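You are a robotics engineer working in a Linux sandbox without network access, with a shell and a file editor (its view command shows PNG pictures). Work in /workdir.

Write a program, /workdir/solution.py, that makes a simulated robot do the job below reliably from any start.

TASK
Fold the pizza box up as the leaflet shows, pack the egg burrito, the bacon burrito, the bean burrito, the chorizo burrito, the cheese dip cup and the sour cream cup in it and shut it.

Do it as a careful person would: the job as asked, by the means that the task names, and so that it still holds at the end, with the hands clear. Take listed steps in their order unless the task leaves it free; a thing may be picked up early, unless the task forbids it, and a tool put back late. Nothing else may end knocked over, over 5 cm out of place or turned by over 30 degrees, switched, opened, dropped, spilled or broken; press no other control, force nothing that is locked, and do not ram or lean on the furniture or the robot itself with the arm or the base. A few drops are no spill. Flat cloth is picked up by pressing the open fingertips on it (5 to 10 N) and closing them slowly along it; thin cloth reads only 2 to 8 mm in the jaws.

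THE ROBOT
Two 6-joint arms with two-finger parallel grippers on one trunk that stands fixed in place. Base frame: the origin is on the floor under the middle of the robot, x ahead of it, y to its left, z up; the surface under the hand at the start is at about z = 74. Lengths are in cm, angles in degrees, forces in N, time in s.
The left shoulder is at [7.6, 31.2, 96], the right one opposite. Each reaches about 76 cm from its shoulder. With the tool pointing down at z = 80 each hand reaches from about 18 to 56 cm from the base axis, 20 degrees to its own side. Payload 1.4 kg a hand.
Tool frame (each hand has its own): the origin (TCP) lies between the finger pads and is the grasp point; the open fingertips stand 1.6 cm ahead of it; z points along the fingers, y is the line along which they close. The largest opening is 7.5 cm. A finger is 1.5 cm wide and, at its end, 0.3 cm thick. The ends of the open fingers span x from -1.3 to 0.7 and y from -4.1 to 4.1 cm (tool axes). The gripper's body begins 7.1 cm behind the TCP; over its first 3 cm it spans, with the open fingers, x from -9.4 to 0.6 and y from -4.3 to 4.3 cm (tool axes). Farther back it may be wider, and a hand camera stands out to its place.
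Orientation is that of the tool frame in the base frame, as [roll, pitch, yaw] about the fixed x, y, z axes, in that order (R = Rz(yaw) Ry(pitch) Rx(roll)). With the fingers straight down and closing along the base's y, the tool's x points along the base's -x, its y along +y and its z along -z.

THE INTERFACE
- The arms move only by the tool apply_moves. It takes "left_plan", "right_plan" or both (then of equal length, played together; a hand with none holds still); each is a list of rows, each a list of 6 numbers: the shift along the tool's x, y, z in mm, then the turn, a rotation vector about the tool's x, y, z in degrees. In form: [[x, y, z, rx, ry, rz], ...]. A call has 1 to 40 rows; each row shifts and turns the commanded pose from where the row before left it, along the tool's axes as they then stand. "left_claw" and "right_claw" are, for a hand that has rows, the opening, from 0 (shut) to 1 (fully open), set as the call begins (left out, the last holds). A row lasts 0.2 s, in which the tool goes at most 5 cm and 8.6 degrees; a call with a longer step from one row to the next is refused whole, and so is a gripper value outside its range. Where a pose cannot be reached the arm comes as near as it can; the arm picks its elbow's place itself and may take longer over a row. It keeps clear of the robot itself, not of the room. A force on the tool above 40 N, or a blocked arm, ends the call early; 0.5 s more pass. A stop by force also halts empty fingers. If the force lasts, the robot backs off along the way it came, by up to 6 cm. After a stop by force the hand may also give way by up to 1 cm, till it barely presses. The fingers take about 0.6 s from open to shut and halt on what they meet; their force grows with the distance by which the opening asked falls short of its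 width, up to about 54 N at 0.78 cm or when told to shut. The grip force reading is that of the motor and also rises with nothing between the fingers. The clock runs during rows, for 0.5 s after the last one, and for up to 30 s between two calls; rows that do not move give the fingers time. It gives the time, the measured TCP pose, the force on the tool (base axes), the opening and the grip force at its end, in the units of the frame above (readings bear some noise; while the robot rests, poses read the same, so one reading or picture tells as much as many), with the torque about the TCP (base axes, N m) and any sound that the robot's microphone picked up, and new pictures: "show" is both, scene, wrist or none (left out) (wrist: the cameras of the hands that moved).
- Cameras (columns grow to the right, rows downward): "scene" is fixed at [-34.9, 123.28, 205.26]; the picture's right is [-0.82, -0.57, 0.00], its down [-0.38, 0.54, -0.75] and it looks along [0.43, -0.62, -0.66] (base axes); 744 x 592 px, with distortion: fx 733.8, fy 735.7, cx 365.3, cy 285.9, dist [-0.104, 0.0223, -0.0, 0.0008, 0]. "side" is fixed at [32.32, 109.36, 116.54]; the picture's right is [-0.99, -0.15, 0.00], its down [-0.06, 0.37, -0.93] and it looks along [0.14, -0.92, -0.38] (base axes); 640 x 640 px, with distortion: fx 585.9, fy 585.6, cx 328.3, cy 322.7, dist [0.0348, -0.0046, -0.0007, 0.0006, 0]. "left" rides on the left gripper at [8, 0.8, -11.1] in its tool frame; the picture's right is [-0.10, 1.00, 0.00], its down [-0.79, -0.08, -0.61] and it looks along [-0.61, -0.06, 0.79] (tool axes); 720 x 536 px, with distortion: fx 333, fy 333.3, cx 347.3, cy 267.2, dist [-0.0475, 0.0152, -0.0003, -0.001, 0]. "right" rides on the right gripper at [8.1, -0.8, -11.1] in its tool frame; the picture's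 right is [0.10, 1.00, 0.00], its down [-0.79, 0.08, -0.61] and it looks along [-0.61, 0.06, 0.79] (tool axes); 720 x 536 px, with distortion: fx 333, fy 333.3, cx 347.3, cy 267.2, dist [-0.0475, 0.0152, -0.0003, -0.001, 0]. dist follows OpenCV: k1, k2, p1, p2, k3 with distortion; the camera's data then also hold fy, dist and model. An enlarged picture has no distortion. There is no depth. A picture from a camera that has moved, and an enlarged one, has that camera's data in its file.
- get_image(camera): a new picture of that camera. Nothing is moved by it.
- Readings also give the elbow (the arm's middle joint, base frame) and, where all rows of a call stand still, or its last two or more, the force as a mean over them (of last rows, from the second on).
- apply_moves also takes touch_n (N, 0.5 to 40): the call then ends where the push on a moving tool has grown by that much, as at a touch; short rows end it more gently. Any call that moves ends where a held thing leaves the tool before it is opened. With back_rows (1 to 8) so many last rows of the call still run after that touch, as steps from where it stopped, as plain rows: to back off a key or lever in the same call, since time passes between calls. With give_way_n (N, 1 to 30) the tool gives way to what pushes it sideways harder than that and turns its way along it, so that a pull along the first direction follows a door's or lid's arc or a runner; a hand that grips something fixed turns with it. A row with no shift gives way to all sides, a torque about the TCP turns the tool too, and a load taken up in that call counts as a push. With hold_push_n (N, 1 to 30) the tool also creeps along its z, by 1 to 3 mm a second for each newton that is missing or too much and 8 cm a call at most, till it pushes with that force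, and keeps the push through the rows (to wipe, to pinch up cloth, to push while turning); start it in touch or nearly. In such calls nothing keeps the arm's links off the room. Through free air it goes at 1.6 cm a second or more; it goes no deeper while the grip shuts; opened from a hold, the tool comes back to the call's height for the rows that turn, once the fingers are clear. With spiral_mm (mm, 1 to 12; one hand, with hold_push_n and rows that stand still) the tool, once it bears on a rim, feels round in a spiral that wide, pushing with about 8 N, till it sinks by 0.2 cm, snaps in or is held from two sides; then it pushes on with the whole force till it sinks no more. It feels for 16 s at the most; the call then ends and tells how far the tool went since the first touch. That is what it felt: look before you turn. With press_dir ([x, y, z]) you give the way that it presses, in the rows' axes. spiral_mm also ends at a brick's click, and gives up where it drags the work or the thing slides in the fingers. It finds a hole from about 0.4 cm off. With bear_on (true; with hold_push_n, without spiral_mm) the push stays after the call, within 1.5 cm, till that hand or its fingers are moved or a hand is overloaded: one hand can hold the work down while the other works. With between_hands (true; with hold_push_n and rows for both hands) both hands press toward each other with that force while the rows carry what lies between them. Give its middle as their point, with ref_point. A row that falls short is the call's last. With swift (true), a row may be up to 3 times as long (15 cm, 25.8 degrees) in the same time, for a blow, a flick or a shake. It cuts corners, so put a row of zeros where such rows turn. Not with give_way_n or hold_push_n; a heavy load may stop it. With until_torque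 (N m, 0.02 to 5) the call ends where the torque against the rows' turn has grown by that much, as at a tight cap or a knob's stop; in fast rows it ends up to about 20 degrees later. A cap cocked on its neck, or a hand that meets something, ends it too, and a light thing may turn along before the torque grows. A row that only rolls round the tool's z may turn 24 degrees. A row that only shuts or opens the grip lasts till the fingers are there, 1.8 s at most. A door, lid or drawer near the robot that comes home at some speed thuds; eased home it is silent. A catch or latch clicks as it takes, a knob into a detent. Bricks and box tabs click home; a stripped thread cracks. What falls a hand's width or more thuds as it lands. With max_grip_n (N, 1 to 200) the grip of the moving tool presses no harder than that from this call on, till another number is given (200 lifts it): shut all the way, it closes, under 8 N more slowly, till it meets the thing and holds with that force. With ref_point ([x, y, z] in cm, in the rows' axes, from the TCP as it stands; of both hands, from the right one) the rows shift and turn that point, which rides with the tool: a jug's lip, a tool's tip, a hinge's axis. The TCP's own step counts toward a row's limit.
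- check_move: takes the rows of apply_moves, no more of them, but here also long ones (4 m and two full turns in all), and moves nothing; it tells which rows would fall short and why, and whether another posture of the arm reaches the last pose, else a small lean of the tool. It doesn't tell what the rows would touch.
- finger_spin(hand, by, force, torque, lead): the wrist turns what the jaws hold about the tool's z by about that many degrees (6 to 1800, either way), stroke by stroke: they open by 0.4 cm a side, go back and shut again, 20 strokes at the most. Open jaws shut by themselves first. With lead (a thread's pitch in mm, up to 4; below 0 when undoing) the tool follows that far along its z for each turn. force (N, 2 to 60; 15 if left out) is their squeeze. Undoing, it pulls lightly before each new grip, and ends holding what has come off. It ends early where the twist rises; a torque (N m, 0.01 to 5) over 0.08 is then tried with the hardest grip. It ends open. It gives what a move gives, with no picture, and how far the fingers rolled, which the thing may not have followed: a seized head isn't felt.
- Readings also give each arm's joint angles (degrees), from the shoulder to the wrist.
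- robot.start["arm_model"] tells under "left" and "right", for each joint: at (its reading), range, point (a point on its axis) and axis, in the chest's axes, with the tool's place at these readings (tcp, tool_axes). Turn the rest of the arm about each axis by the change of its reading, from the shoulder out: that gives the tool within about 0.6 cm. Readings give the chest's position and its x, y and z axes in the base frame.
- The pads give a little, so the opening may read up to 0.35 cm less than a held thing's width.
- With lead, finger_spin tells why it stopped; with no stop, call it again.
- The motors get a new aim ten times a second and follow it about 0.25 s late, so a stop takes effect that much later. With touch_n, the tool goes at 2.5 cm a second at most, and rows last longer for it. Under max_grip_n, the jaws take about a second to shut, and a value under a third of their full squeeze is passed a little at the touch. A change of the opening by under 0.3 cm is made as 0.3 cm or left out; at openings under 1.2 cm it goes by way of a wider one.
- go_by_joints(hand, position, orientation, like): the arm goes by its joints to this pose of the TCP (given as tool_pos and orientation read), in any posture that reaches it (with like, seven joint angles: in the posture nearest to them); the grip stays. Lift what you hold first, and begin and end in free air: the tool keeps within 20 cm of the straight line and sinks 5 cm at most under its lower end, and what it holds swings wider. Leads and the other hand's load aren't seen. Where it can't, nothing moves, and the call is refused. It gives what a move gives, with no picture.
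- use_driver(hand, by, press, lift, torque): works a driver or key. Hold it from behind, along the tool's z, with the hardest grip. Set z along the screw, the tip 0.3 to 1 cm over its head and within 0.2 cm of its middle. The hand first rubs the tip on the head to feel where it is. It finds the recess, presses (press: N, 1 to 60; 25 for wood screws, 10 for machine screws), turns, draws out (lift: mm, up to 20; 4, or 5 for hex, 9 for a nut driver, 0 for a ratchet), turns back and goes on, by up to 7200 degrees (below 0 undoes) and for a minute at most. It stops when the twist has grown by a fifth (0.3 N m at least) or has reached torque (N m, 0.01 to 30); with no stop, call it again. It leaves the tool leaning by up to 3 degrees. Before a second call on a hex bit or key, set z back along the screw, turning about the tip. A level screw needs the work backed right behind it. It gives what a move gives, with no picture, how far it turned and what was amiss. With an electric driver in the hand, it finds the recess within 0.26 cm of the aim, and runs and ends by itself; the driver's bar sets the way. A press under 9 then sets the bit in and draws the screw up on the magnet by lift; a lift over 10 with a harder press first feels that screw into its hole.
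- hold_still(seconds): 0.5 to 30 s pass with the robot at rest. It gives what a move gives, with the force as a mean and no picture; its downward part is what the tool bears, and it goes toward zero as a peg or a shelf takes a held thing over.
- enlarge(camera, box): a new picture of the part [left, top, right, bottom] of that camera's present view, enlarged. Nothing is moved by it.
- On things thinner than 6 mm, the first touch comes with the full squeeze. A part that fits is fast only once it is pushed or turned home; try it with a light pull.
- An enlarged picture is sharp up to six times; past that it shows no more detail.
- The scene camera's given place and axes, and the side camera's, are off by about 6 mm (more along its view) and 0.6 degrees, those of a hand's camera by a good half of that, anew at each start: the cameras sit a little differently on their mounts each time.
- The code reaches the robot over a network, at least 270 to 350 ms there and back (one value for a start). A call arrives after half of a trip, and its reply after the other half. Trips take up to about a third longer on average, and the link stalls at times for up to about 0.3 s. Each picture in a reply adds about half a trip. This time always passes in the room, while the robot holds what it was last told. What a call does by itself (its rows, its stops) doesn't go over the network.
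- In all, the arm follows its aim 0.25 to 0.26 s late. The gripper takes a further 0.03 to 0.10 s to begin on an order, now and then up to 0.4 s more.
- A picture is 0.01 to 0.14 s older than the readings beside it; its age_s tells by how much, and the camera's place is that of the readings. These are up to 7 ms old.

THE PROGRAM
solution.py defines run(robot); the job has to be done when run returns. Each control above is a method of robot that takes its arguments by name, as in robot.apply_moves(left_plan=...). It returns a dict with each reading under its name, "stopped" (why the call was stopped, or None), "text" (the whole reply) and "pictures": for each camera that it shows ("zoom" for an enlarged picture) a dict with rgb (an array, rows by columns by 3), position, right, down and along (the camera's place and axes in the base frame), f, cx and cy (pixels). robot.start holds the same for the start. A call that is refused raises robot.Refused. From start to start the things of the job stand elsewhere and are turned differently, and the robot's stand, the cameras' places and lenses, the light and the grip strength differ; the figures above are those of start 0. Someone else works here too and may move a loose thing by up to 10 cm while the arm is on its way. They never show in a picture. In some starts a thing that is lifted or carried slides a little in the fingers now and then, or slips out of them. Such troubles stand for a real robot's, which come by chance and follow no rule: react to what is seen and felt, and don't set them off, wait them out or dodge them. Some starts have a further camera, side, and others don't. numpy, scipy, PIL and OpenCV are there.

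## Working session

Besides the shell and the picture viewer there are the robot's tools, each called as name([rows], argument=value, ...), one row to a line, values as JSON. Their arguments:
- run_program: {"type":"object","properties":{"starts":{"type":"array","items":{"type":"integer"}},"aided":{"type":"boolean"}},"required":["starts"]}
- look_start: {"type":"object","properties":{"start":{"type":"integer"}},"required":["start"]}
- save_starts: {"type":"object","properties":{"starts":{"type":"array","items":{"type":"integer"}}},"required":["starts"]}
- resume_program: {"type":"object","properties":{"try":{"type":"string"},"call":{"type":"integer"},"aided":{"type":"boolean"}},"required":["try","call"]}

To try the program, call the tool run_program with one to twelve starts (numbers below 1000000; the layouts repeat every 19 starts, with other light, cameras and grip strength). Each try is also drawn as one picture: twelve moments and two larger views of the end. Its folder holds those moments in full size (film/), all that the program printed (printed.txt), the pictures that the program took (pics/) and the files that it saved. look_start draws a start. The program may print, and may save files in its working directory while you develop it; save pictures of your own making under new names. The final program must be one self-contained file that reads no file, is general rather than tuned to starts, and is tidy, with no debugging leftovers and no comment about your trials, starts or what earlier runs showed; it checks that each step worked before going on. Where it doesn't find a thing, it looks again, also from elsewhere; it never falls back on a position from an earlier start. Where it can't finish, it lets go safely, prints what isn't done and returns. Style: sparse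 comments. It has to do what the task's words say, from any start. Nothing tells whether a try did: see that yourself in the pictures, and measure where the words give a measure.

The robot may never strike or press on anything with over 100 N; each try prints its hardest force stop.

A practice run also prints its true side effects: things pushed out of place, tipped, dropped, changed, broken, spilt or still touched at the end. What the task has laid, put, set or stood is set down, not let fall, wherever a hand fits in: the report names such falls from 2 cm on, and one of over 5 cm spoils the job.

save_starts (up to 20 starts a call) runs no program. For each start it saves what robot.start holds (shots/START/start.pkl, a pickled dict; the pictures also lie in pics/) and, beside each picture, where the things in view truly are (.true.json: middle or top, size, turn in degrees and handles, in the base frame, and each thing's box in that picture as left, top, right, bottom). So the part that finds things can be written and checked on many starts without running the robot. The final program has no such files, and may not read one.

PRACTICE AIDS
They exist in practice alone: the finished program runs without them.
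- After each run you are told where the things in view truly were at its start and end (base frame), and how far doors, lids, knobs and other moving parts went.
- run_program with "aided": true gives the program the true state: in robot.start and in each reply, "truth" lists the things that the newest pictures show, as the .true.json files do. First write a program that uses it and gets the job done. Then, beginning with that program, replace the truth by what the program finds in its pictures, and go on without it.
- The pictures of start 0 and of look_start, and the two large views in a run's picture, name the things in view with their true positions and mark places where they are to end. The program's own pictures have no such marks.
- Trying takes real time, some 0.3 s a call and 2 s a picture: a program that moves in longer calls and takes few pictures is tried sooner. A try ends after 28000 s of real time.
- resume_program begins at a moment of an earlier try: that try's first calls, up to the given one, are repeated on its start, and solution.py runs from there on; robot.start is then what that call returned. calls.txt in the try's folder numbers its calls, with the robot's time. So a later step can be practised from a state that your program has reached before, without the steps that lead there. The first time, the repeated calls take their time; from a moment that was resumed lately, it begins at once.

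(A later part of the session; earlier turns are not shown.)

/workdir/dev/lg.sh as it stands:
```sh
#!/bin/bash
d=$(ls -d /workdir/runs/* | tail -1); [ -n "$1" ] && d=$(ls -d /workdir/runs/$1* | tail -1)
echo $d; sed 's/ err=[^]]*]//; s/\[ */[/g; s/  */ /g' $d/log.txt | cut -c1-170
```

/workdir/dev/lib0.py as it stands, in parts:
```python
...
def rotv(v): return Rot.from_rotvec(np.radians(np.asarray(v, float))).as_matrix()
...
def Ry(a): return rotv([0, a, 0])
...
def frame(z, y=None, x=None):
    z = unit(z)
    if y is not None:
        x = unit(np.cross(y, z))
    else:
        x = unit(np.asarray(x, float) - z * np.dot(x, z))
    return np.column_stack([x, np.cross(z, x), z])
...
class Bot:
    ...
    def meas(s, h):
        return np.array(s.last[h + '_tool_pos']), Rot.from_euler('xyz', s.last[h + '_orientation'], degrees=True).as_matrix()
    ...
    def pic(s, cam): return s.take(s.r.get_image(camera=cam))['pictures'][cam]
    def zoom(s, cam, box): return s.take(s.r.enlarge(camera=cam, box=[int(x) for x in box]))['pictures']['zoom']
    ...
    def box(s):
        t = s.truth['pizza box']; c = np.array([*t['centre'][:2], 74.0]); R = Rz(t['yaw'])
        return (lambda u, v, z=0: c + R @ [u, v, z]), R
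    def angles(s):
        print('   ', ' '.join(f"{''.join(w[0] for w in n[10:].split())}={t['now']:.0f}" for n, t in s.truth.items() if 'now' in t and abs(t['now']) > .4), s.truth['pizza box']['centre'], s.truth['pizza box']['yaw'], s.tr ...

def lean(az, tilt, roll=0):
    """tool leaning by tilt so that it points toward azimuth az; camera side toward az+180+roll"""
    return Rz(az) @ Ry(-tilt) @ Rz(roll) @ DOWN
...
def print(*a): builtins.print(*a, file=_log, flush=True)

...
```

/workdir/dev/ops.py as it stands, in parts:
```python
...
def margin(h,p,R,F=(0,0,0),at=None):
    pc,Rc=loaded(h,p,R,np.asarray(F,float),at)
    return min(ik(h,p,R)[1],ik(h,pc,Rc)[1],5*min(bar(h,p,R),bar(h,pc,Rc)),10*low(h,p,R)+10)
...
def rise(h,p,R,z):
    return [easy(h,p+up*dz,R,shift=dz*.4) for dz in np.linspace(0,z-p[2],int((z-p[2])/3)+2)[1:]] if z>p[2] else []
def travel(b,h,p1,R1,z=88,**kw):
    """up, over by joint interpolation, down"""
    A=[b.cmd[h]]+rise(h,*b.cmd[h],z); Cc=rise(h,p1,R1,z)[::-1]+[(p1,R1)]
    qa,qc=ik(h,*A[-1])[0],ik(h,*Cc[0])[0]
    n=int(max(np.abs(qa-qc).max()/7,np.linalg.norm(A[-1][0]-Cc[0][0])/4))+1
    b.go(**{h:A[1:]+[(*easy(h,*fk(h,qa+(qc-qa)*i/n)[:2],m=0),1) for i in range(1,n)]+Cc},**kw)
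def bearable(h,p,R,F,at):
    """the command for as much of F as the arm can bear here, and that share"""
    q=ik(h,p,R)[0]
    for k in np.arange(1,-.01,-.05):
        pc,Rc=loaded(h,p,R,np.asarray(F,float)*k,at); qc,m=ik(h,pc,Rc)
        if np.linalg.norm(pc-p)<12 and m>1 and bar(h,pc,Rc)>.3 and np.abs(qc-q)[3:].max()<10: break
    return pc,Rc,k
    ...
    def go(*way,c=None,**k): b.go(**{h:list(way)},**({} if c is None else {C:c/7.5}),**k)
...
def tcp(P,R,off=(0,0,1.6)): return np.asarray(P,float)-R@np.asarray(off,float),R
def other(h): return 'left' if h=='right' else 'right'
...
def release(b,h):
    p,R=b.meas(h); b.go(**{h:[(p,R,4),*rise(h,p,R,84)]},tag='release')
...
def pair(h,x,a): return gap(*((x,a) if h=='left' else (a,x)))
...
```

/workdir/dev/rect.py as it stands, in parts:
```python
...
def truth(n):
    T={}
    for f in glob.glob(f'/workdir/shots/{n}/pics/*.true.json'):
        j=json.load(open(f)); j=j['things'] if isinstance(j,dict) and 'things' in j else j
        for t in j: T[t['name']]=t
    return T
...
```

```bash
cd /workdir; dev/lg.sh | cut -c1-150
```

```text
/workdir/runs/051_start10
resumed [array([0., 0., 0.]), array([1.5, -0.9, 0.1])]
#2 hard r p=[39.5 -11.4 77.3] F=[1.5 -1.3 -0. ] w=0.85 g=37.4
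 iw=111 fw=90 wt=69 lfe=90 rs=92 rfe=90 ls=88 [37.1, -1.8, 74.2] 18.0 0
#4 pull r p=[39.5 -11.5 77.4] F=[1.5 -1.3 2.2] w=0.85 g=37.4
 iw=111 fw=90 wt=70 lfe=90 rs=92 rfe=90 ls=88 [37.1, -1.8, 74.2] 18.0 0
#6 open r p=[40.2 -11.5 76.4] F=[0.7 -1. 1. ] w=2.65 g=0.1
 iw=104 fw=90 wt=69 lfe=90 rs=92 rfe=90 ls=88 [37.1, -1.8, 74.2] 18.0 0
#8 low r p=[40. -11.4 76.3] F=[1. -1.3 1.5] w=0.85 g=54.9
 iw=111 fw=90 wt=69 lfe=90 rs=92 rfe=90 ls=88 [37.0, -1.8, 74.2] 18.0 0
#10 off r p=[40.1 -11.3 82.8] F=[1.4 -1.8 2.5] w=4.45 g=0.1
 iw=66 fw=90 wt=65 lfe=90 rs=92 rfe=90 ls=88 [37.0, -1.9, 74.2] 17.0 0
```

```bash
cd /workdir; cat > solution.py <<'E'
import sys; sys.path.insert(0,'/workdir/dev')
from ops import *
def run(robot):
    FROM.append('050'); b=Bot(robot); b.pic('scene'); W,B=b.box(); h='right'
    p,R=b.cmd[h]
    def look(): b.pic(h); b.angles()
    b.go(right=[(p,R,8)],rc=0,max_grip_n=200,tag='hard'); look()
    p,R=b.meas(h)
    for N in (15,27):
        b.go(right=[(*bearable(h,p,R,-up*N,p)[:2],5),(*bearable(h,p,R,-up*N,p)[:2],5)],tag='down'); look()
    for g in (30,20,12):
        p,R=b.meas(h)
        b.go(right=[(*bearable(h,p,R,-up*27,p)[:2],8)],rc=0,max_grip_n=g,tag='drag'); look()
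    p,R=b.meas(h)
    b.go(right=[(p,R,5)],tag='ease'); look()
    b.go(right=[(p,R,3),(p+up*7,R,5)],rc=.6,max_grip_n=200,tag='off'); look()
E
```

```text
(no output)
```

resume_program(try="050_start10", call=160, aided=true)

```text
start 10: the program ran to its end; ended at 323 s after 17 calls; force stops 0; side effects: order box right side is still touched; picture: runs/052_start10/film.png
truly, at the start (base frame, cm): pizza box middle [39.1, -0.7, 74.1], turned 25.0 degrees; egg burrito middle [30.6, -44.4, 75.8], turned -110.0 degrees; pizza box inside top [39.0, -0.6, 74.3], turned 25.0 degrees; bacon burrito middle [26.3, -29.7, 75.8], turned 110.0 degrees; bean burrito middle [58.6, -35.5, 75.8], turned 59.0 degrees; chorizo burrito middle [43.3, -40.5, 75.8], turned 118.0 degrees; cheese dip cup middle [61.8, 28.2, 75.7], turned -179.0 degrees; sour cream cup middle [72.3, 32.2, 75.7], turned -144.0 degrees; pizza box right lid wing middle [38.5, 28.5, 74.1], turned to 0.0 degrees (shut 90.0, open 0.0); pizza box lid flap middle [22.6, 34.4, 74.1], turned to 0.0 degrees (shut 90.0, open 0.0); pizza box lid middle [27.9, 23.1, 74.1], turned to 0.0 degrees (shut 90.0, open 0.0); pizza box right back ear middle [45.2, 16.7, 74.1], turned to 0.0 degrees (shut 90.0, open 0.0); pizza box left lid wing middle [17.0, 18.4, 74.1], turned to 0.0 degrees (shut 90.0, open 0.0); pizza box back wall middle [33.4, 11.4, 74.1], turned to -0.0 degrees (shut 90.0, open 0.0); peg tin middle [38.0, -94.0, 76.2], turned -90.0 degrees; pizza box left front ear middle [33.1, -18.2, 74.1], turned to -0.0 degrees (shut 90.0, open 0.0)
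truly, at the end (base frame, cm): pizza box middle [37.0, -1.8, 74.1], turned 18.0 degrees; egg burrito middle [30.6, -44.4, 75.8], turned -110.0 degrees; pizza box inside top [37.0, -1.6, 74.3], turned 18.0 degrees; bacon burrito middle [26.3, -29.7, 75.8], turned 110.0 degrees; bean burrito middle [58.6, -35.5, 75.8], turned 59.0 degrees; chorizo burrito middle [43.3, -40.5, 75.8], turned 118.0 degrees; cheese dip cup middle [61.8, 28.2, 75.7], turned -179.0 degrees; sour cream cup middle [72.3, 32.2, 75.7], turned -144.0 degrees; pizza box wall top middle [40.2, -11.6, 79.8], turned to 65.9 degrees (shut 90.0, open 0.0); pizza box inner wall middle [39.5, -9.4, 78.2], turned to 64.6 degrees (shut 90.0, open 0.0); pizza box right back ear middle [42.5, 13.9, 76.9], turned to -0.0 degrees (shut 90.0, open 0.0); pizza box front wall middle [40.3, -11.9, 76.9], turned to 89.9 degrees (shut 90.0, open 0.0); pizza box right side middle [46.6, 1.3, 76.9], turned to 91.7 degrees (shut 90.0, open 0.0); pizza box left front ear middle [33.3, -13.9, 77.0], turned to 89.6 degrees (shut 90.0, open 0.0); pizza box right front ear middle [47.0, -9.4, 76.8], turned to 89.6 degrees (shut 90.0, open 0.0); pizza box back wall middle [32.9, 11.0, 74.1], turned to 0.1 degrees (shut 90.0, open 0.0)
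truly, parts that move: pizza box right lid wing turns from 90 (shut) to 0 (open) degrees: 0 at the start, 0 to 0 on the way, 0 at the end; pizza box lid flap turns from 90 (shut) to 0 (open) degrees: 0 at the start, 0 to 0 on the way, 0 at the end; pizza box lid turns from 90 (shut) to 0 (open) degrees: 0 at the start, 0 to 0 on the way, 0 at the end; pizza box right back ear turns from 90 (shut) to 0 (open) degrees: 0 at the start, 0 to 0 on the way, -0 at the end; pizza box left lid wing turns from 90 (shut) to 0 (open) degrees: 0 at the start, 0 to 0 on the way, 0 at the end; pizza box back wall turns from 90 (shut) to 0 (open) degrees: -0 at the start, -0 to 0.3 on the way, 0.1 at the end; pizza box left front ear turns from 90 (shut) to 0 (open) degrees: -0 at the start, -0 to 89.6 on the way, 89.6 at the end; pizza box inner wall turns from 90 (shut) to 0 (open) degrees: 85.9 at the start, 64.6 to 110.7 on the way, 64.6 at the end
```

```bash
cd /workdir; dev/lg.sh | cut -c1-170
```

```text
/workdir/runs/052_start10
resumed [array([0., 0., 0.]), array([1.5, -0.9, 0.1])]
#2 hard r p=[39.5 -11.4 77.3] F=[1.5 -1.3 -0. ] w=0.85 g=37.4
 iw=111 fw=90 wt=69 rs=92 rfe=90 ls=88 [37.1, -1.8, 74.2] 18.0 0
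#4 down r p=[39.4 -11.4 77. ] F=[-0.1 -0.3 -13.5] w=0.85 g=37.9
 iw=110 fw=90 wt=70 rs=92 rfe=90 ls=88 [37.1, -1.8, 74.1] 18.0 0
#6 down r p=[39.3 -11.4 76.8] F=[-0.1 -0.3 -24.6] w=0.85 g=37.7
 iw=110 fw=90 wt=70 rs=92 rfe=90 ls=88 [37.1, -1.8, 74.1] 18.0 0
#8 drag r p=[39.2 -11.5 76.7] F=[-0.2 -0.1 -26.8] w=0.88 g=38.2
 iw=110 fw=90 wt=70 rs=92 rfe=90 ls=88 [37.1, -1.8, 74.1] 18.0 0
#10 drag r p=[39.2 -11.5 76.7] F=[-0. -0. -27.] w=0.88 g=39.2
 iw=110 fw=90 wt=71 rs=92 rfe=90 ls=88 [37.1, -1.8, 74.1] 18.0 0
#12 drag r p=[39.2 -11.5 76.7] F=[-0.1 -0. -27. ] w=0.88 g=38.7
 iw=109 fw=90 wt=71 rs=92 rfe=90 ls=88 [37.1, -1.8, 74.1] 18.0 0
#14 ease r p=[39.3 -11.4 77.2] F=[0. -0. -2.5] w=0.88 g=38.1
 iw=109 fw=90 wt=71 rs=92 rfe=90 ls=88 [37.0, -1.8, 74.1] 18.0 0
#16 off r p=[38.6 -11.1 83.3] F=[1. -0.9 1.7] w=4.45 g=0.0
 iw=65 fw=90 wt=66 rs=92 rfe=90 ls=88 lfe=90 [37.0, -1.8, 74.1] 18.0 0
```

```bash
cd /workdir; sed -i 's/={t\[.now.\]:.0f}"/={t["now"]:.{s.digits}f}"/' dev/lib0.py; python - <<'E'
s=open('/workdir/dev/lib0.py').read()
import re
a=s.index('    def angles(s):'); c=s.index('def lean(')
s=s[:a]+'''    def angles(s, k=0):
        print('   ', ' '.join(''.join(w[0] for w in n[10:].split()) + '=' + format(t['now'], f'.{k}f') for n, t in s.truth.items() if 'now' in t and abs(t['now']) > .9), s.truth['pizza box']['centre'], s.truth['pizza box']['yaw'], s.truth['pizza box']['tilt'])

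'''+s[c:]
open('/workdir/dev/lib0.py','w').write(s)
E
cat > solution.py <<'E'
import sys; sys.path.insert(0,'/workdir/dev')
from ops import *
def run(robot):
    FROM.append('050'); b=Bot(robot); b.pic('scene'); W,B=b.box(); h='right'
    p0,R=b.cmd[h]
    def look(): b.pic(h); b.angles(1)
    b.go(right=[(p0,R,8)],rc=0,max_grip_n=200,tag='hard'); look()
    p0,R=b.meas(h)
    for g in (10,16,22):
        b.go(right=[(p0+up*.7,R,5)],rc=2.2/7.5,max_grip_n=200,tag='open'); look()
        b.go(right=[(p0+up*.7,R,8)],rc=0,max_grip_n=g,tag='close'); look()
        b.go(right=[(*bearable(h,p0-up*.8,R,-up*g*1.15,p0)[:2],12)],tag='drag'); look()
        p,_=b.meas(h); b.go(right=[(p,R,4)],tag='ease')
    b.go(right=[(p,R,3),(p+up*7,R,5)],rc=.6,max_grip_n=200,tag='off'); look()
E
```

```text
(no output)
```

resume_program(try="050_start10", call=160, aided=true)

```text
start 10: the program ran to its end; ended at 340 s after 26 calls; force stops 0; side effects: order box right side is still touched; picture: runs/053_start10/film.png
truly, at the start (base frame, cm): pizza box middle [39.1, -0.7, 74.1], turned 25.0 degrees; egg burrito middle [30.6, -44.4, 75.8], turned -110.0 degrees; pizza box inside top [39.0, -0.6, 74.3], turned 25.0 degrees; bacon burrito middle [26.3, -29.7, 75.8], turned 110.0 degrees; bean burrito middle [58.6, -35.5, 75.8], turned 59.0 degrees; chorizo burrito middle [43.3, -40.5, 75.8], turned 118.0 degrees; cheese dip cup middle [61.8, 28.2, 75.7], turned -179.0 degrees; sour cream cup middle [72.3, 32.2, 75.7], turned -144.0 degrees; pizza box right lid wing middle [38.5, 28.5, 74.1], turned to 0.0 degrees (shut 90.0, open 0.0); pizza box lid flap middle [22.6, 34.4, 74.1], turned to 0.0 degrees (shut 90.0, open 0.0); pizza box lid middle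 [27.9, 23.1, 74.1], turned to 0.0 degrees (shut 90.0, open 0.0); pizza box right back ear middle [45.2, 16.7, 74.1], turned to 0.0 degrees (shut 90.0, open 0.0); pizza box left lid wing middle [17.0, 18.4, 74.1], turned to 0.0 degrees (shut 90.0, open 0.0); pizza box back wall middle [33.4, 11.4, 74.1], turned to -0.0 degrees (shut 90.0, open 0.0); peg tin middle [38.0, -94.0, 76.2], turned -90.0 degrees; pizza box left front ear middle [33.1, -18.2, 74.1], turned to -0.0 degrees (shut 90.0, open 0.0)
truly, at the end (base frame, cm): pizza box middle [36.9, -1.8, 74.1], turned 18.0 degrees; egg burrito middle [30.6, -44.4, 75.8], turned -110.0 degrees; pizza box inside top [36.8, -1.7, 74.3], turned 18.0 degrees; bacon burrito middle [26.3, -29.7, 75.8], turned 110.0 degrees; bean burrito middle [58.6, -35.5, 75.8], turned 59.0 degrees; chorizo burrito middle [43.3, -40.5, 75.8], turned 118.0 degrees; cheese dip cup middle [61.8, 28.2, 75.7], turned -179.0 degrees; sour cream cup middle [72.3, 32.2, 75.7], turned -144.0 degrees; pizza box wall top middle [40.0, -11.7, 79.8], turned to 64.8 degrees (shut 90.0, open 0.0); pizza box inner wall middle [39.3, -9.4, 78.2], turned to 66.4 degrees (shut 90.0, open 0.0); pizza box right back ear middle [42.4, 13.9, 76.9], turned to -0.0 degrees (shut 90.0, open 0.0); pizza box front wall middle [40.1, -12.0, 76.9], turned to 90.0 degrees (shut 90.0, open 0.0); pizza box right side middle [46.5, 1.2, 76.9], turned to 91.7 degrees (shut 90.0, open 0.0); pizza box left front ear middle [33.1, -13.9, 77.0], turned to 89.6 degrees (shut 90.0, open 0.0); pizza box right front ear middle [46.8, -9.5, 76.8], turned to 89.6 degrees (shut 90.0, open 0.0); pizza box back wall middle [32.8, 11.0, 74.1], turned to 0.1 degrees (shut 90.0,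 open 0.0)
truly, parts that move: pizza box right lid wing turns from 90 (shut) to 0 (open) degrees: 0 at the start, 0 to 0 on the way, 0 at the end; pizza box lid flap turns from 90 (shut) to 0 (open) degrees: 0 at the start, 0 to 0 on the way, 0 at the end; pizza box lid turns from 90 (shut) to 0 (open) degrees: 0 at the start, 0 to 0 on the way, 0 at the end; pizza box right back ear turns from 90 (shut) to 0 (open) degrees: 0 at the start, 0 to 0 on the way, -0 at the end; pizza box left lid wing turns from 90 (shut) to 0 (open) degrees: 0 at the start, 0 to 0 on the way, 0 at the end; pizza box back wall turns from 90 (shut) to 0 (open) degrees: -0 at the start, -0 to 0.3 on the way, 0.1 at the end; pizza box left front ear turns from 90 (shut) to 0 (open) degrees: -0 at the start, -0 to 89.6 on the way, 89.6 at the end; pizza box inner wall turns from 90 (shut) to 0 (open) degrees: 85.9 at the start, 66.4 to 111.7 on the way, 66.4 at the end
```

```bash
cd /workdir; dev/lg.sh | cut -c1-170
```

```text
/workdir/runs/053_start10
resumed [array([0., 0., 0.]), array([1.5, -0.9, 0.1])]
#2 hard r p=[39.5 -11.4 77.3] F=[1.5 -1.3 -0. ] w=0.85 g=37.4
 iw=110.7 fw=90.2 wt=69.3 rs=91.5 rfe=89.7 ls=88.3 [37.1, -1.8, 74.2] 18.0 0
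#4 open r p=[38.9 -11.1 77.6] F=[0.7 -0.9 2.1] w=2.18 g=0.1
 iw=94.2 fw=90.1 wt=69.2 rs=91.5 rfe=89.7 ls=88.3 [37.1, -1.8, 74.2] 18.0 0
#6 close r p=[38.9 -11.5 77.6] F=[0.7 -0.1 2.1] w=0.88 g=32.0
 iw=111.2 fw=90.1 wt=68.8 rs=91.5 rfe=89.7 ls=88.3 [37.1, -1.8, 74.2] 18.0 0
#8 drag r p=[39. -11.5 77.1] F=[0.2 0. -14.2] w=0.88 g=32.3
 iw=111.2 fw=90.3 wt=68.8 rs=91.5 rfe=89.8 ls=88.3 [37.0, -1.8, 74.1] 18.0 0
#10 ease r p=[38.9 -11.4 77.4] F=[0.1 0.1 -1.5] w=0.88 g=31.9
#11 open r p=[38.7 -11. 78.1] F=[0.7 -1. -0.4] w=2.18 g=1.2
 iw=92.0 fw=90.3 wt=68.4 rs=91.5 rfe=89.8 ls=88.3 [37.0, -1.8, 74.1] 18.0 0
#13 close r p=[38.9 -11.5 78.1] F=[0.4 -0.1 -0.3] w=0.85 g=33.8
 iw=111.6 fw=90.3 wt=68.4 rs=91.5 rfe=89.8 ls=88.3 [37.0, -1.8, 74.2] 18.0 0
#15 drag r p=[38.9 -11.5 77.6] F=[0.1 0.1 -23.4] w=0.85 g=33.6
 iw=111.6 fw=90.4 wt=68.5 rs=91.5 rfe=89.9 ls=88.3 [36.9, -1.8, 74.1] 18.0 0
#17 ease r p=[38.9 -11.4 78.1] F=[0.4 0.2 -1.8] w=0.85 g=33.5
#18 open r p=[38.6 -11. 78. ] F=[1. -1.2 -0.1] w=2.18 g=1.6
 iw=92.2 fw=90.3 wt=68.3 rs=91.5 rfe=89.8 ls=88.3 [36.9, -1.8, 74.1] 18.0 0
#20 close r p=[38.8 -11.5 78. ] F=[1.1 0. 0.4] w=0.88 g=31.8
 iw=111.7 fw=90.4 wt=68.3 rs=91.5 rfe=89.9 ls=88.3 [36.9, -1.8, 74.1] 18.0 0
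#22 drag r p=[38.6 -11.7 77.2] F=[0.1 -0. -28.3] w=0.88 g=31.0
 iw=111.3 fw=90.4 wt=68.7 rs=91.5 rfe=89.9 ls=88.3 [36.9, -1.8, 74.1] 18.0 0
#24 ease r p=[38.7 -11.5 78. ] F=[0.4 0.1 -3.4] w=0.88 g=31.7
#25 off r p=[38.1 -11.5 83.7] F=[0.8 -0.2 2.6] w=4.45 g=0.1
 iw=66.4 fw=90.0 wt=65.3 rs=91.7 rfe=89.6 ls=88.1 lfe=89.6 [36.9, -1.8, 74.1] 18.0 0
```

```bash
cd /workdir; cat > solution.py <<'E'
import sys; sys.path.insert(0,'/workdir/dev')
from ops import *
def run(robot):
    FROM.append('050'); b=Bot(robot); b.pic('scene'); W,B=b.box(); h='right'
    p0,R=b.cmd[h]
    def look(): b.pic(h); b.angles(1)
    b.go(right=[(p0,R,8)],rc=0,max_grip_n=200,tag='hard'); look()
    p0,R=b.meas(h)
    for w in (1.1,.95,.8,.65):
        b.go(right=[(p0+up*1.5,R,5)],rc=2./7.5,max_grip_n=200,tag='open')
        b.go(right=[(p0+up*1.5,R,8)],rc=w/7.5,tag='close'); look()
        b.go(right=[(*bearable(h,p0-up*1,R,-up*(3+(1.1-w)*40),p0)[:2],15)],tag='drag'); look()
        p,_=b.meas(h); b.go(right=[(p,R,4)],tag='ease')
    b.go(right=[(p,R,3),(p+up*7,R,5)],rc=.6,max_grip_n=200,tag='off'); look()
E
```

```text
(no output)
```

resume_program(try="050_start10", call=160, aided=true)

```text
start 10: the program ran to its end; ended at 348 s after 29 calls; force stops 0; side effects: order box right side is still touched; picture: runs/054_start10/film.png
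truly, at the start (base frame, cm): pizza box middle [39.1, -0.7, 74.1], turned 25.0 degrees; egg burrito middle [30.6, -44.4, 75.8], turned -110.0 degrees; pizza box inside top [39.0, -0.6, 74.3], turned 25.0 degrees; bacon burrito middle [26.3, -29.7, 75.8], turned 110.0 degrees; bean burrito middle [58.6, -35.5, 75.8], turned 59.0 degrees; chorizo burrito middle [43.3, -40.5, 75.8], turned 118.0 degrees; cheese dip cup middle [61.8, 28.2, 75.7], turned -179.0 degrees; sour cream cup middle [72.3, 32.2, 75.7], turned -144.0 degrees; pizza box right lid wing middle [38.5, 28.5, 74.1], turned to 0.0 degrees (shut 90.0, open 0.0); pizza box lid flap middle [22.6, 34.4, 74.1], turned to 0.0 degrees (shut 90.0, open 0.0); pizza box lid middle [27.9, 23.1, 74.1], turned to 0.0 degrees (shut 90.0, open 0.0); pizza box right back ear middle [45.2, 16.7, 74.1], turned to 0.0 degrees (shut 90.0, open 0.0); pizza box left lid wing middle [17.0, 18.4, 74.1], turned to 0.0 degrees (shut 90.0, open 0.0); pizza box back wall middle [33.4, 11.4, 74.1], turned to -0.0 degrees (shut 90.0, open 0.0); peg tin middle [38.0, -94.0, 76.2], turned -90.0 degrees; pizza box left front ear middle [33.1, -18.2, 74.1], turned to -0.0 degrees (shut 90.0, open 0.0)
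truly, at the end (base frame, cm): pizza box middle [36.0, -2.4, 74.2], turned 20.0 degrees; egg burrito middle [30.6, -44.4, 75.8], turned -110.0 degrees; pizza box inside top [35.9, -2.2, 74.4], turned 20.0 degrees; bacon burrito middle [26.3, -29.7, 75.8], turned 110.0 degrees; bean burrito middle [58.6, -35.5, 75.8], turned 59.0 degrees; chorizo burrito middle [43.3, -40.5, 75.8], turned 118.0 degrees; cheese dip cup middle [61.8, 28.2, 75.7], turned -179.0 degrees; sour cream cup middle [72.3, 32.2, 75.7], turned -144.0 degrees; pizza box wall top middle [39.6, -12.4, 79.9], turned to 63.1 degrees (shut 90.0, open 0.0); pizza box inner wall middle [38.8, -10.2, 78.3], turned to 70.8 degrees (shut 90.0, open 0.0); pizza box right back ear middle [40.8, 13.5, 77.1], turned to -0.0 degrees (shut 90.0, open 0.0); pizza box front wall middle [39.7, -12.5, 77.0], turned to 87.4 degrees (shut 90.0, open 0.0); pizza box right side middle [45.4, 1.1, 77.1], turned to 91.7 degrees (shut 90.0, open 0.0); pizza box right front ear middle [46.2, -9.6, 77.0], turned to 89.5 degrees (shut 90.0, open 0.0); pizza box back wall middle [31.3, 10.2, 74.2], turned to 0.1 degrees (shut 90.0, open 0.0); pizza box left side middle [26.3, -6.0, 76.9], turned to 86.3 degrees (shut 90.0, open 0.0)
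truly, parts that move: pizza box right lid wing turns from 90 (shut) to 0 (open) degrees: 0 at the start, 0 to 0 on the way, 0 at the end; pizza box lid flap turns from 90 (shut) to 0 (open) degrees: 0 at the start, 0 to 0 on the way, 0 at the end; pizza box lid turns from 90 (shut) to 0 (open) degrees: 0 at the start, 0 to 0 on the way, 0 at the end; pizza box right back ear turns from 90 (shut) to 0 (open) degrees: 0 at the start, 0 to 0 on the way, -0 at the end; pizza box left lid wing turns from 90 (shut) to 0 (open) degrees: 0 at the start, 0 to 0 on the way, 0 at the end; pizza box back wall turns from 90 (shut) to 0 (open) degrees: -0 at the start, -0.6 to 1.6 on the way, 0.1 at the end; pizza box left front ear turns from 90 (shut) to 0 (open) degrees: -0 at the start, -0 to -0 on the way, -0 at the end; pizza box inner wall turns from 90 (shut) to 0 (open) degrees: 85.9 at the start, 70.8 to 110.7 on the way, 70.8 at the end
```

```bash
cd /workdir; dev/lg.sh | cut -c1-170
```

```text
/workdir/runs/054_start10
resumed [array([0., 0., 0.]), array([1.5, -0.9, 0.1])]
#2 hard r p=[39.5 -11.4 77.3] F=[1.5 -1.3 -0. ] w=0.85 g=37.4
 iw=110.7 fw=90.2 wt=69.3 rs=91.5 rfe=89.7 ls=88.3 [37.1, -1.8, 74.2] 18.0 0
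#4 open r p=[39.1 -11. 78.5] F=[0.6 -0.9 1.7] w=1.97 g=0.1
 TXT ['stopped in row 6 (right hand): the held thing left the tool; the commanded pose is now the measured one']
#5 close r p=[39.2 -11.5 78.4] F=[0. 0. 0.] w=1.46 g=2.2
 iw=106.4 fw=90.1 wt=69.1 rs=91.5 rfe=89.7 bw=1.5 ls=88.3 [36.9, -2.2, 74.5] 18.0 2
 TXT ['stopped in row 5 (right hand): the held thing left the tool; the commanded pose is now the measured one']
#7 drag r p=[39. -11.8 78.3] F=[0. 0. 0.] w=1.16 g=3.4
 iw=107.8 fw=90.0 wt=69.3 rs=91.4 rfe=89.6 bw=1.2 ls=88.3 [36.4, -2.3, 74.5] 20.0 1
#9 ease r p=[39.1 -11.8 78.3] F=[-0.1 0.1 0.1] w=1.12 g=3.3
#10 open r p=[39.8 -11.3 78.8] F=[-0.4 -0.1 0.2] w=2.04 g=0.0
#11 close r p=[39.7 -11.5 78.8] F=[-0.2 0.2 0.3] w=1.02 g=9.1
 iw=108.8 fw=89.9 wt=69.4 rs=91.6 rfe=89.6 bw=1.3 ls=88.2 [36.3, -2.3, 74.5] 20.0 1
#13 drag r p=[39.9 -11.4 77.7] F=[-0.4 0.5 -15. ] w=1.05 g=10.3
 iw=109.0 fw=89.9 wt=69.4 rs=91.6 rfe=89.6 ls=88.2 [36.1, -2.1, 74.2] 21.0 1
#15 ease r p=[39.8 -11.5 78.2] F=[-0.6 0.2 -2.6] w=1.02 g=9.1
#16 open r p=[39.6 -11.1 78.3] F=[0.1 -0.7 2.3] w=2.04 g=1.6
#17 close r p=[39.6 -11.5 78.3] F=[-0.2 0.2 2.3] w=0.92 g=10.9
 iw=110.6 fw=90.0 wt=69.4 rs=91.6 rfe=89.6 ls=88.3 [36.1, -2.3, 74.3] 20.0 1
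#19 drag r p=[39.8 -11.6 77.2] F=[-0.2 0.7 -18.7] w=0.99 g=13.3
 iw=110.4 fw=90.0 wt=69.6 rs=91.6 rfe=89.6 ls=88.3 [35.9, -2.2, 74.2] 21.0 1
#21 ease r p=[39.8 -11.6 77.4] F=[-0.3 0.3 -1.4] w=0.92 g=11.1
#22 open r p=[39.6 -11.2 78.3] F=[-0.2 -0.5 2.4] w=2.01 g=1.9
#23 close r p=[39.7 -11.5 78.3] F=[-0.3 0.1 2.3] w=0.92 g=23.1
 iw=110.6 fw=90.0 wt=69.5 rs=91.6 rfe=89.6 ls=88.3 [36.0, -2.4, 74.3] 20.0 1
#25 drag r p=[39.8 -11.6 77.5] F=[-0.3 0.9 -26. ] w=0.92 g=22.6
 iw=110.3 fw=90.0 wt=69.7 rs=91.6 rfe=89.6 ls=88.3 [35.9, -2.3, 74.2] 21.0 0
#27 ease r p=[39.7 -11.6 78. ] F=[-0.4 0.3 -2.5] w=0.88 g=22.1
#28 off r p=[39.8 -11.3 84. ] F=[-0.2 -0.1 1.8] w=4.49 g=0.0
 iw=71.2 fw=87.4 wt=63.6 rs=91.7 rfe=89.5 ls=86.4 [36.0, -2.4, 74.2] 20.0 1
```

```bash
cd /workdir; python - <<'E'
import cv2,numpy as np,glob
a=cv2.imread('/workdir/runs/048_start10/pics/139_right.png')[20:220,440:640]
fs=sorted(glob.glob('/workdir/runs/002_start6/pics/*zoom.png'))
ims=[cv2.resize(cv2.imread(f),(560,450)) for f in fs[:5]]+[cv2.resize(a,(560,450),interpolation=cv2.INTER_CUBIC)]
cv2.imwrite('/tmp/a.png',np.vstack([np.hstack(ims[:3]),np.hstack(ims[3:])]))
E
```

```text
(no output)
```

View /tmp/a.png

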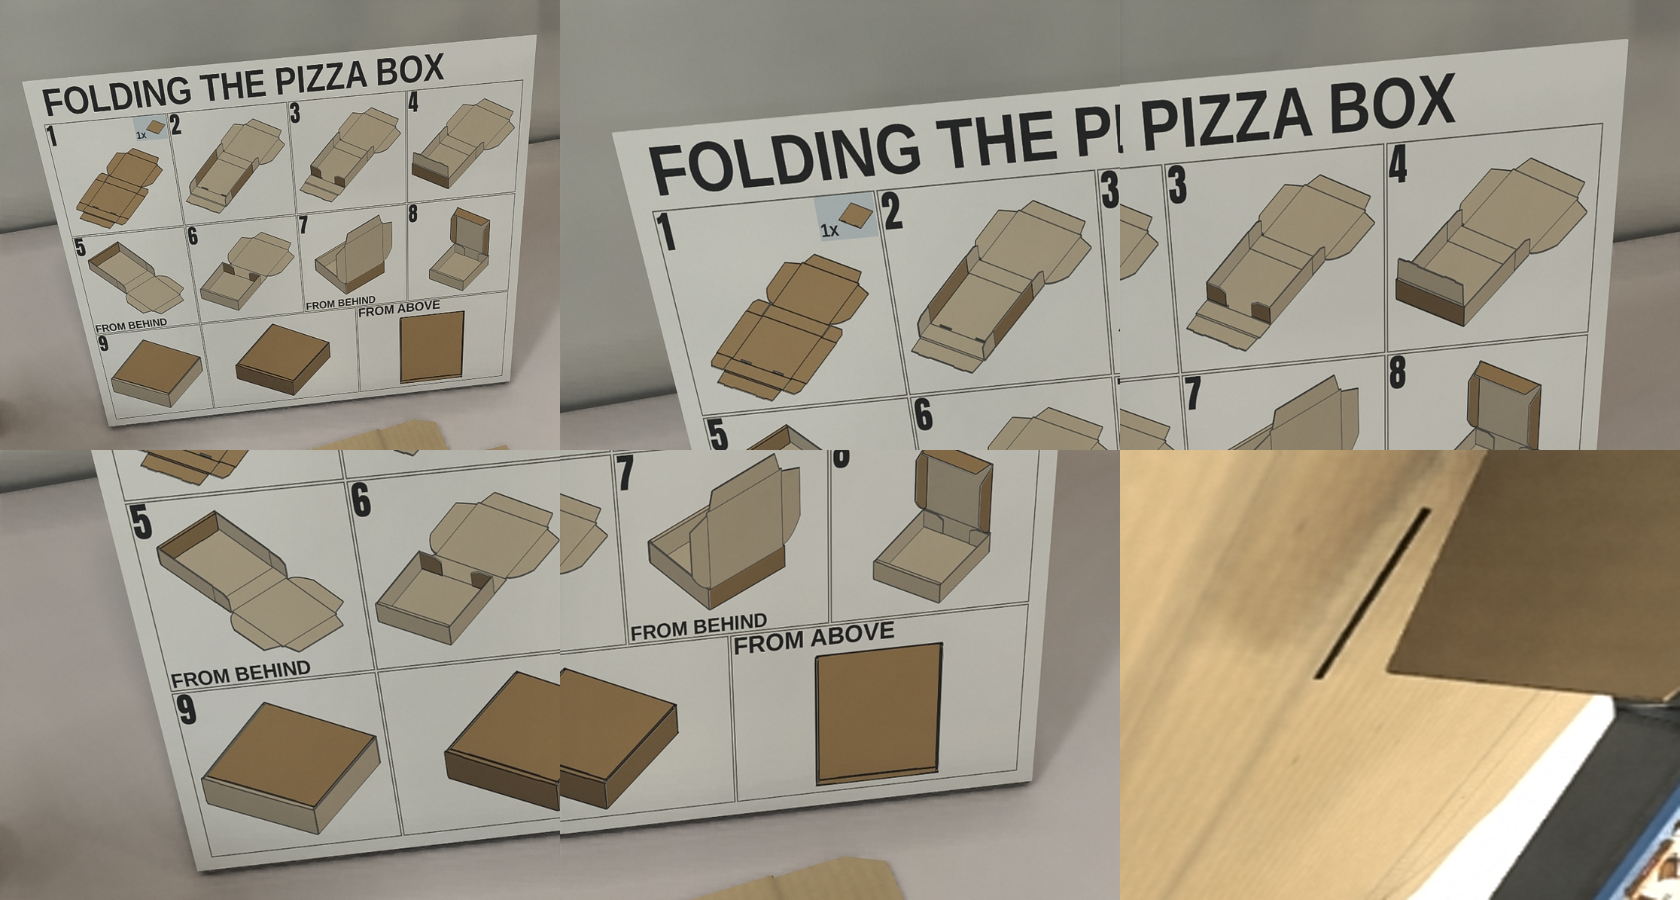

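```bash
cd /workdir; cat >> dev/ops.py <<'E'
def seat_plan(b,h):
    W,B=b.box(); g=other(h); v=B[:,1]; ax=B[:,0]; o=[]
    for su in (1,-1):
      for ur,ul in ((5,-6),(6,-8),(7.5,-8)):
        for sg in (1,-1):
          for l in (-30,-15,0,15,30):
            R=frame(-up,y=v*sg)@Ry(l); p=W(su*ur,-10.3,3.); m=margin(h,p,R)
            if m<2: continue
            for sx in (1,-1):
              for t in (0,12,24):
                for t2 in (0,15):
                  Q=rotv(-ax*t2)@rotv(-v*su*t)@frame(-up,x=v*sx); P=W(su*ul,-10.1,5.9); q,_=tcp(P,Q,(-.3,0,1.6)); m2=margin(g,q,Q)
                  if m2<2: continue
                  qc,Qc,k=bearable(g,q,Q,-up*22,P); gp=min(pair(h,(p,R),x) for x in ((q,Q),(qc,Qc)))
                  o.append((min(m,m2,8)*.3+min(gp,5)+k*10-abs(l)*.03-t*.04-t2*.05+ul*.1,p,R,P,Q,(su,ur,ul,sg,l,sx,t,t2,round(gp,1),k)))
    r=max(o,key=lambda t:t[0]); print('seat',r[-1]); return r[1:5]
E
cat > solution.py <<'E'
import sys; sys.path.insert(0,'/workdir/dev')
from ops import *
def run(robot):
    FROM.append('050'); b=Bot(robot); b.pic('scene'); W,B=b.box(); h='right'; g='left'; v=B[:,1]
    def look(): b.pic(h); b.angles(1)
    p,R,P,Q=seat_plan(b,h)
    b.go(left=[(*b.cmd[g],2),*rise(g,*b.cmd[g],88)],lc=.5,max_grip_n=200)
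    travel(b,g,*tcp(P+up*3+v*6,Q),lc=0)
    b.go(right=[(*b.cmd[h],3)],rc=3.5/7.5)
    b.go(right=[(p+v*.6,R,10)]); look()
    b.go(right=[(p,R,8)],rc=.8/7.5,tag='light'); look()
    b.go(right=[(p,R,3)],tag='light'); look()
    W,B=b.box(); p,R,P,Q=seat_plan(b,h)
    b.go(left=[tcp(P+up*1.5,Q,(-.3,0,1.6))]); b.pic(g)
    for N in (3,8,14,20,26):
        b.go(left=[(*bearable(g,*tcp(P,Q,(-.3,0,1.6)),-up*N,P)[:2],6)],tag='top'); look()
    b.pic(g)
    b.go(right=[(p,R,6)],rc=2/7.5,tag='open'); look()
    b.go(right=[(p,R,6)],rc=0,tag='close'); look()
    release(b,g)
    b.go(right=[(p,R,3),(p+up*7,R,5)],rc=.6,max_grip_n=200,tag='off'); look()
E
python dev/dry.py 10 37.2 -1.8 18; grep -v '^    ' /tmp/dry/log.txt | grep -v '^#'
```

```text
dry ok
seat (1, 5, -6, 1, 0, 1, 12, 15, np.float64(-1.5), np.float64(1.0))
   gap 1.5 arms 1.5 at #5  row 14 [array([ 43., -15.,  79.])]
   gap 0.4 arms 0.4 at #5  row 16 [array([45., -9., 77.])]
seat (1, 5, -6, 1, 0, 1, 12, 15, np.float64(-1.5), np.float64(1.0))
   gap -2.3 arms -2.3 at #11  row 1 [array([ 34., -13.,  83.])]
```

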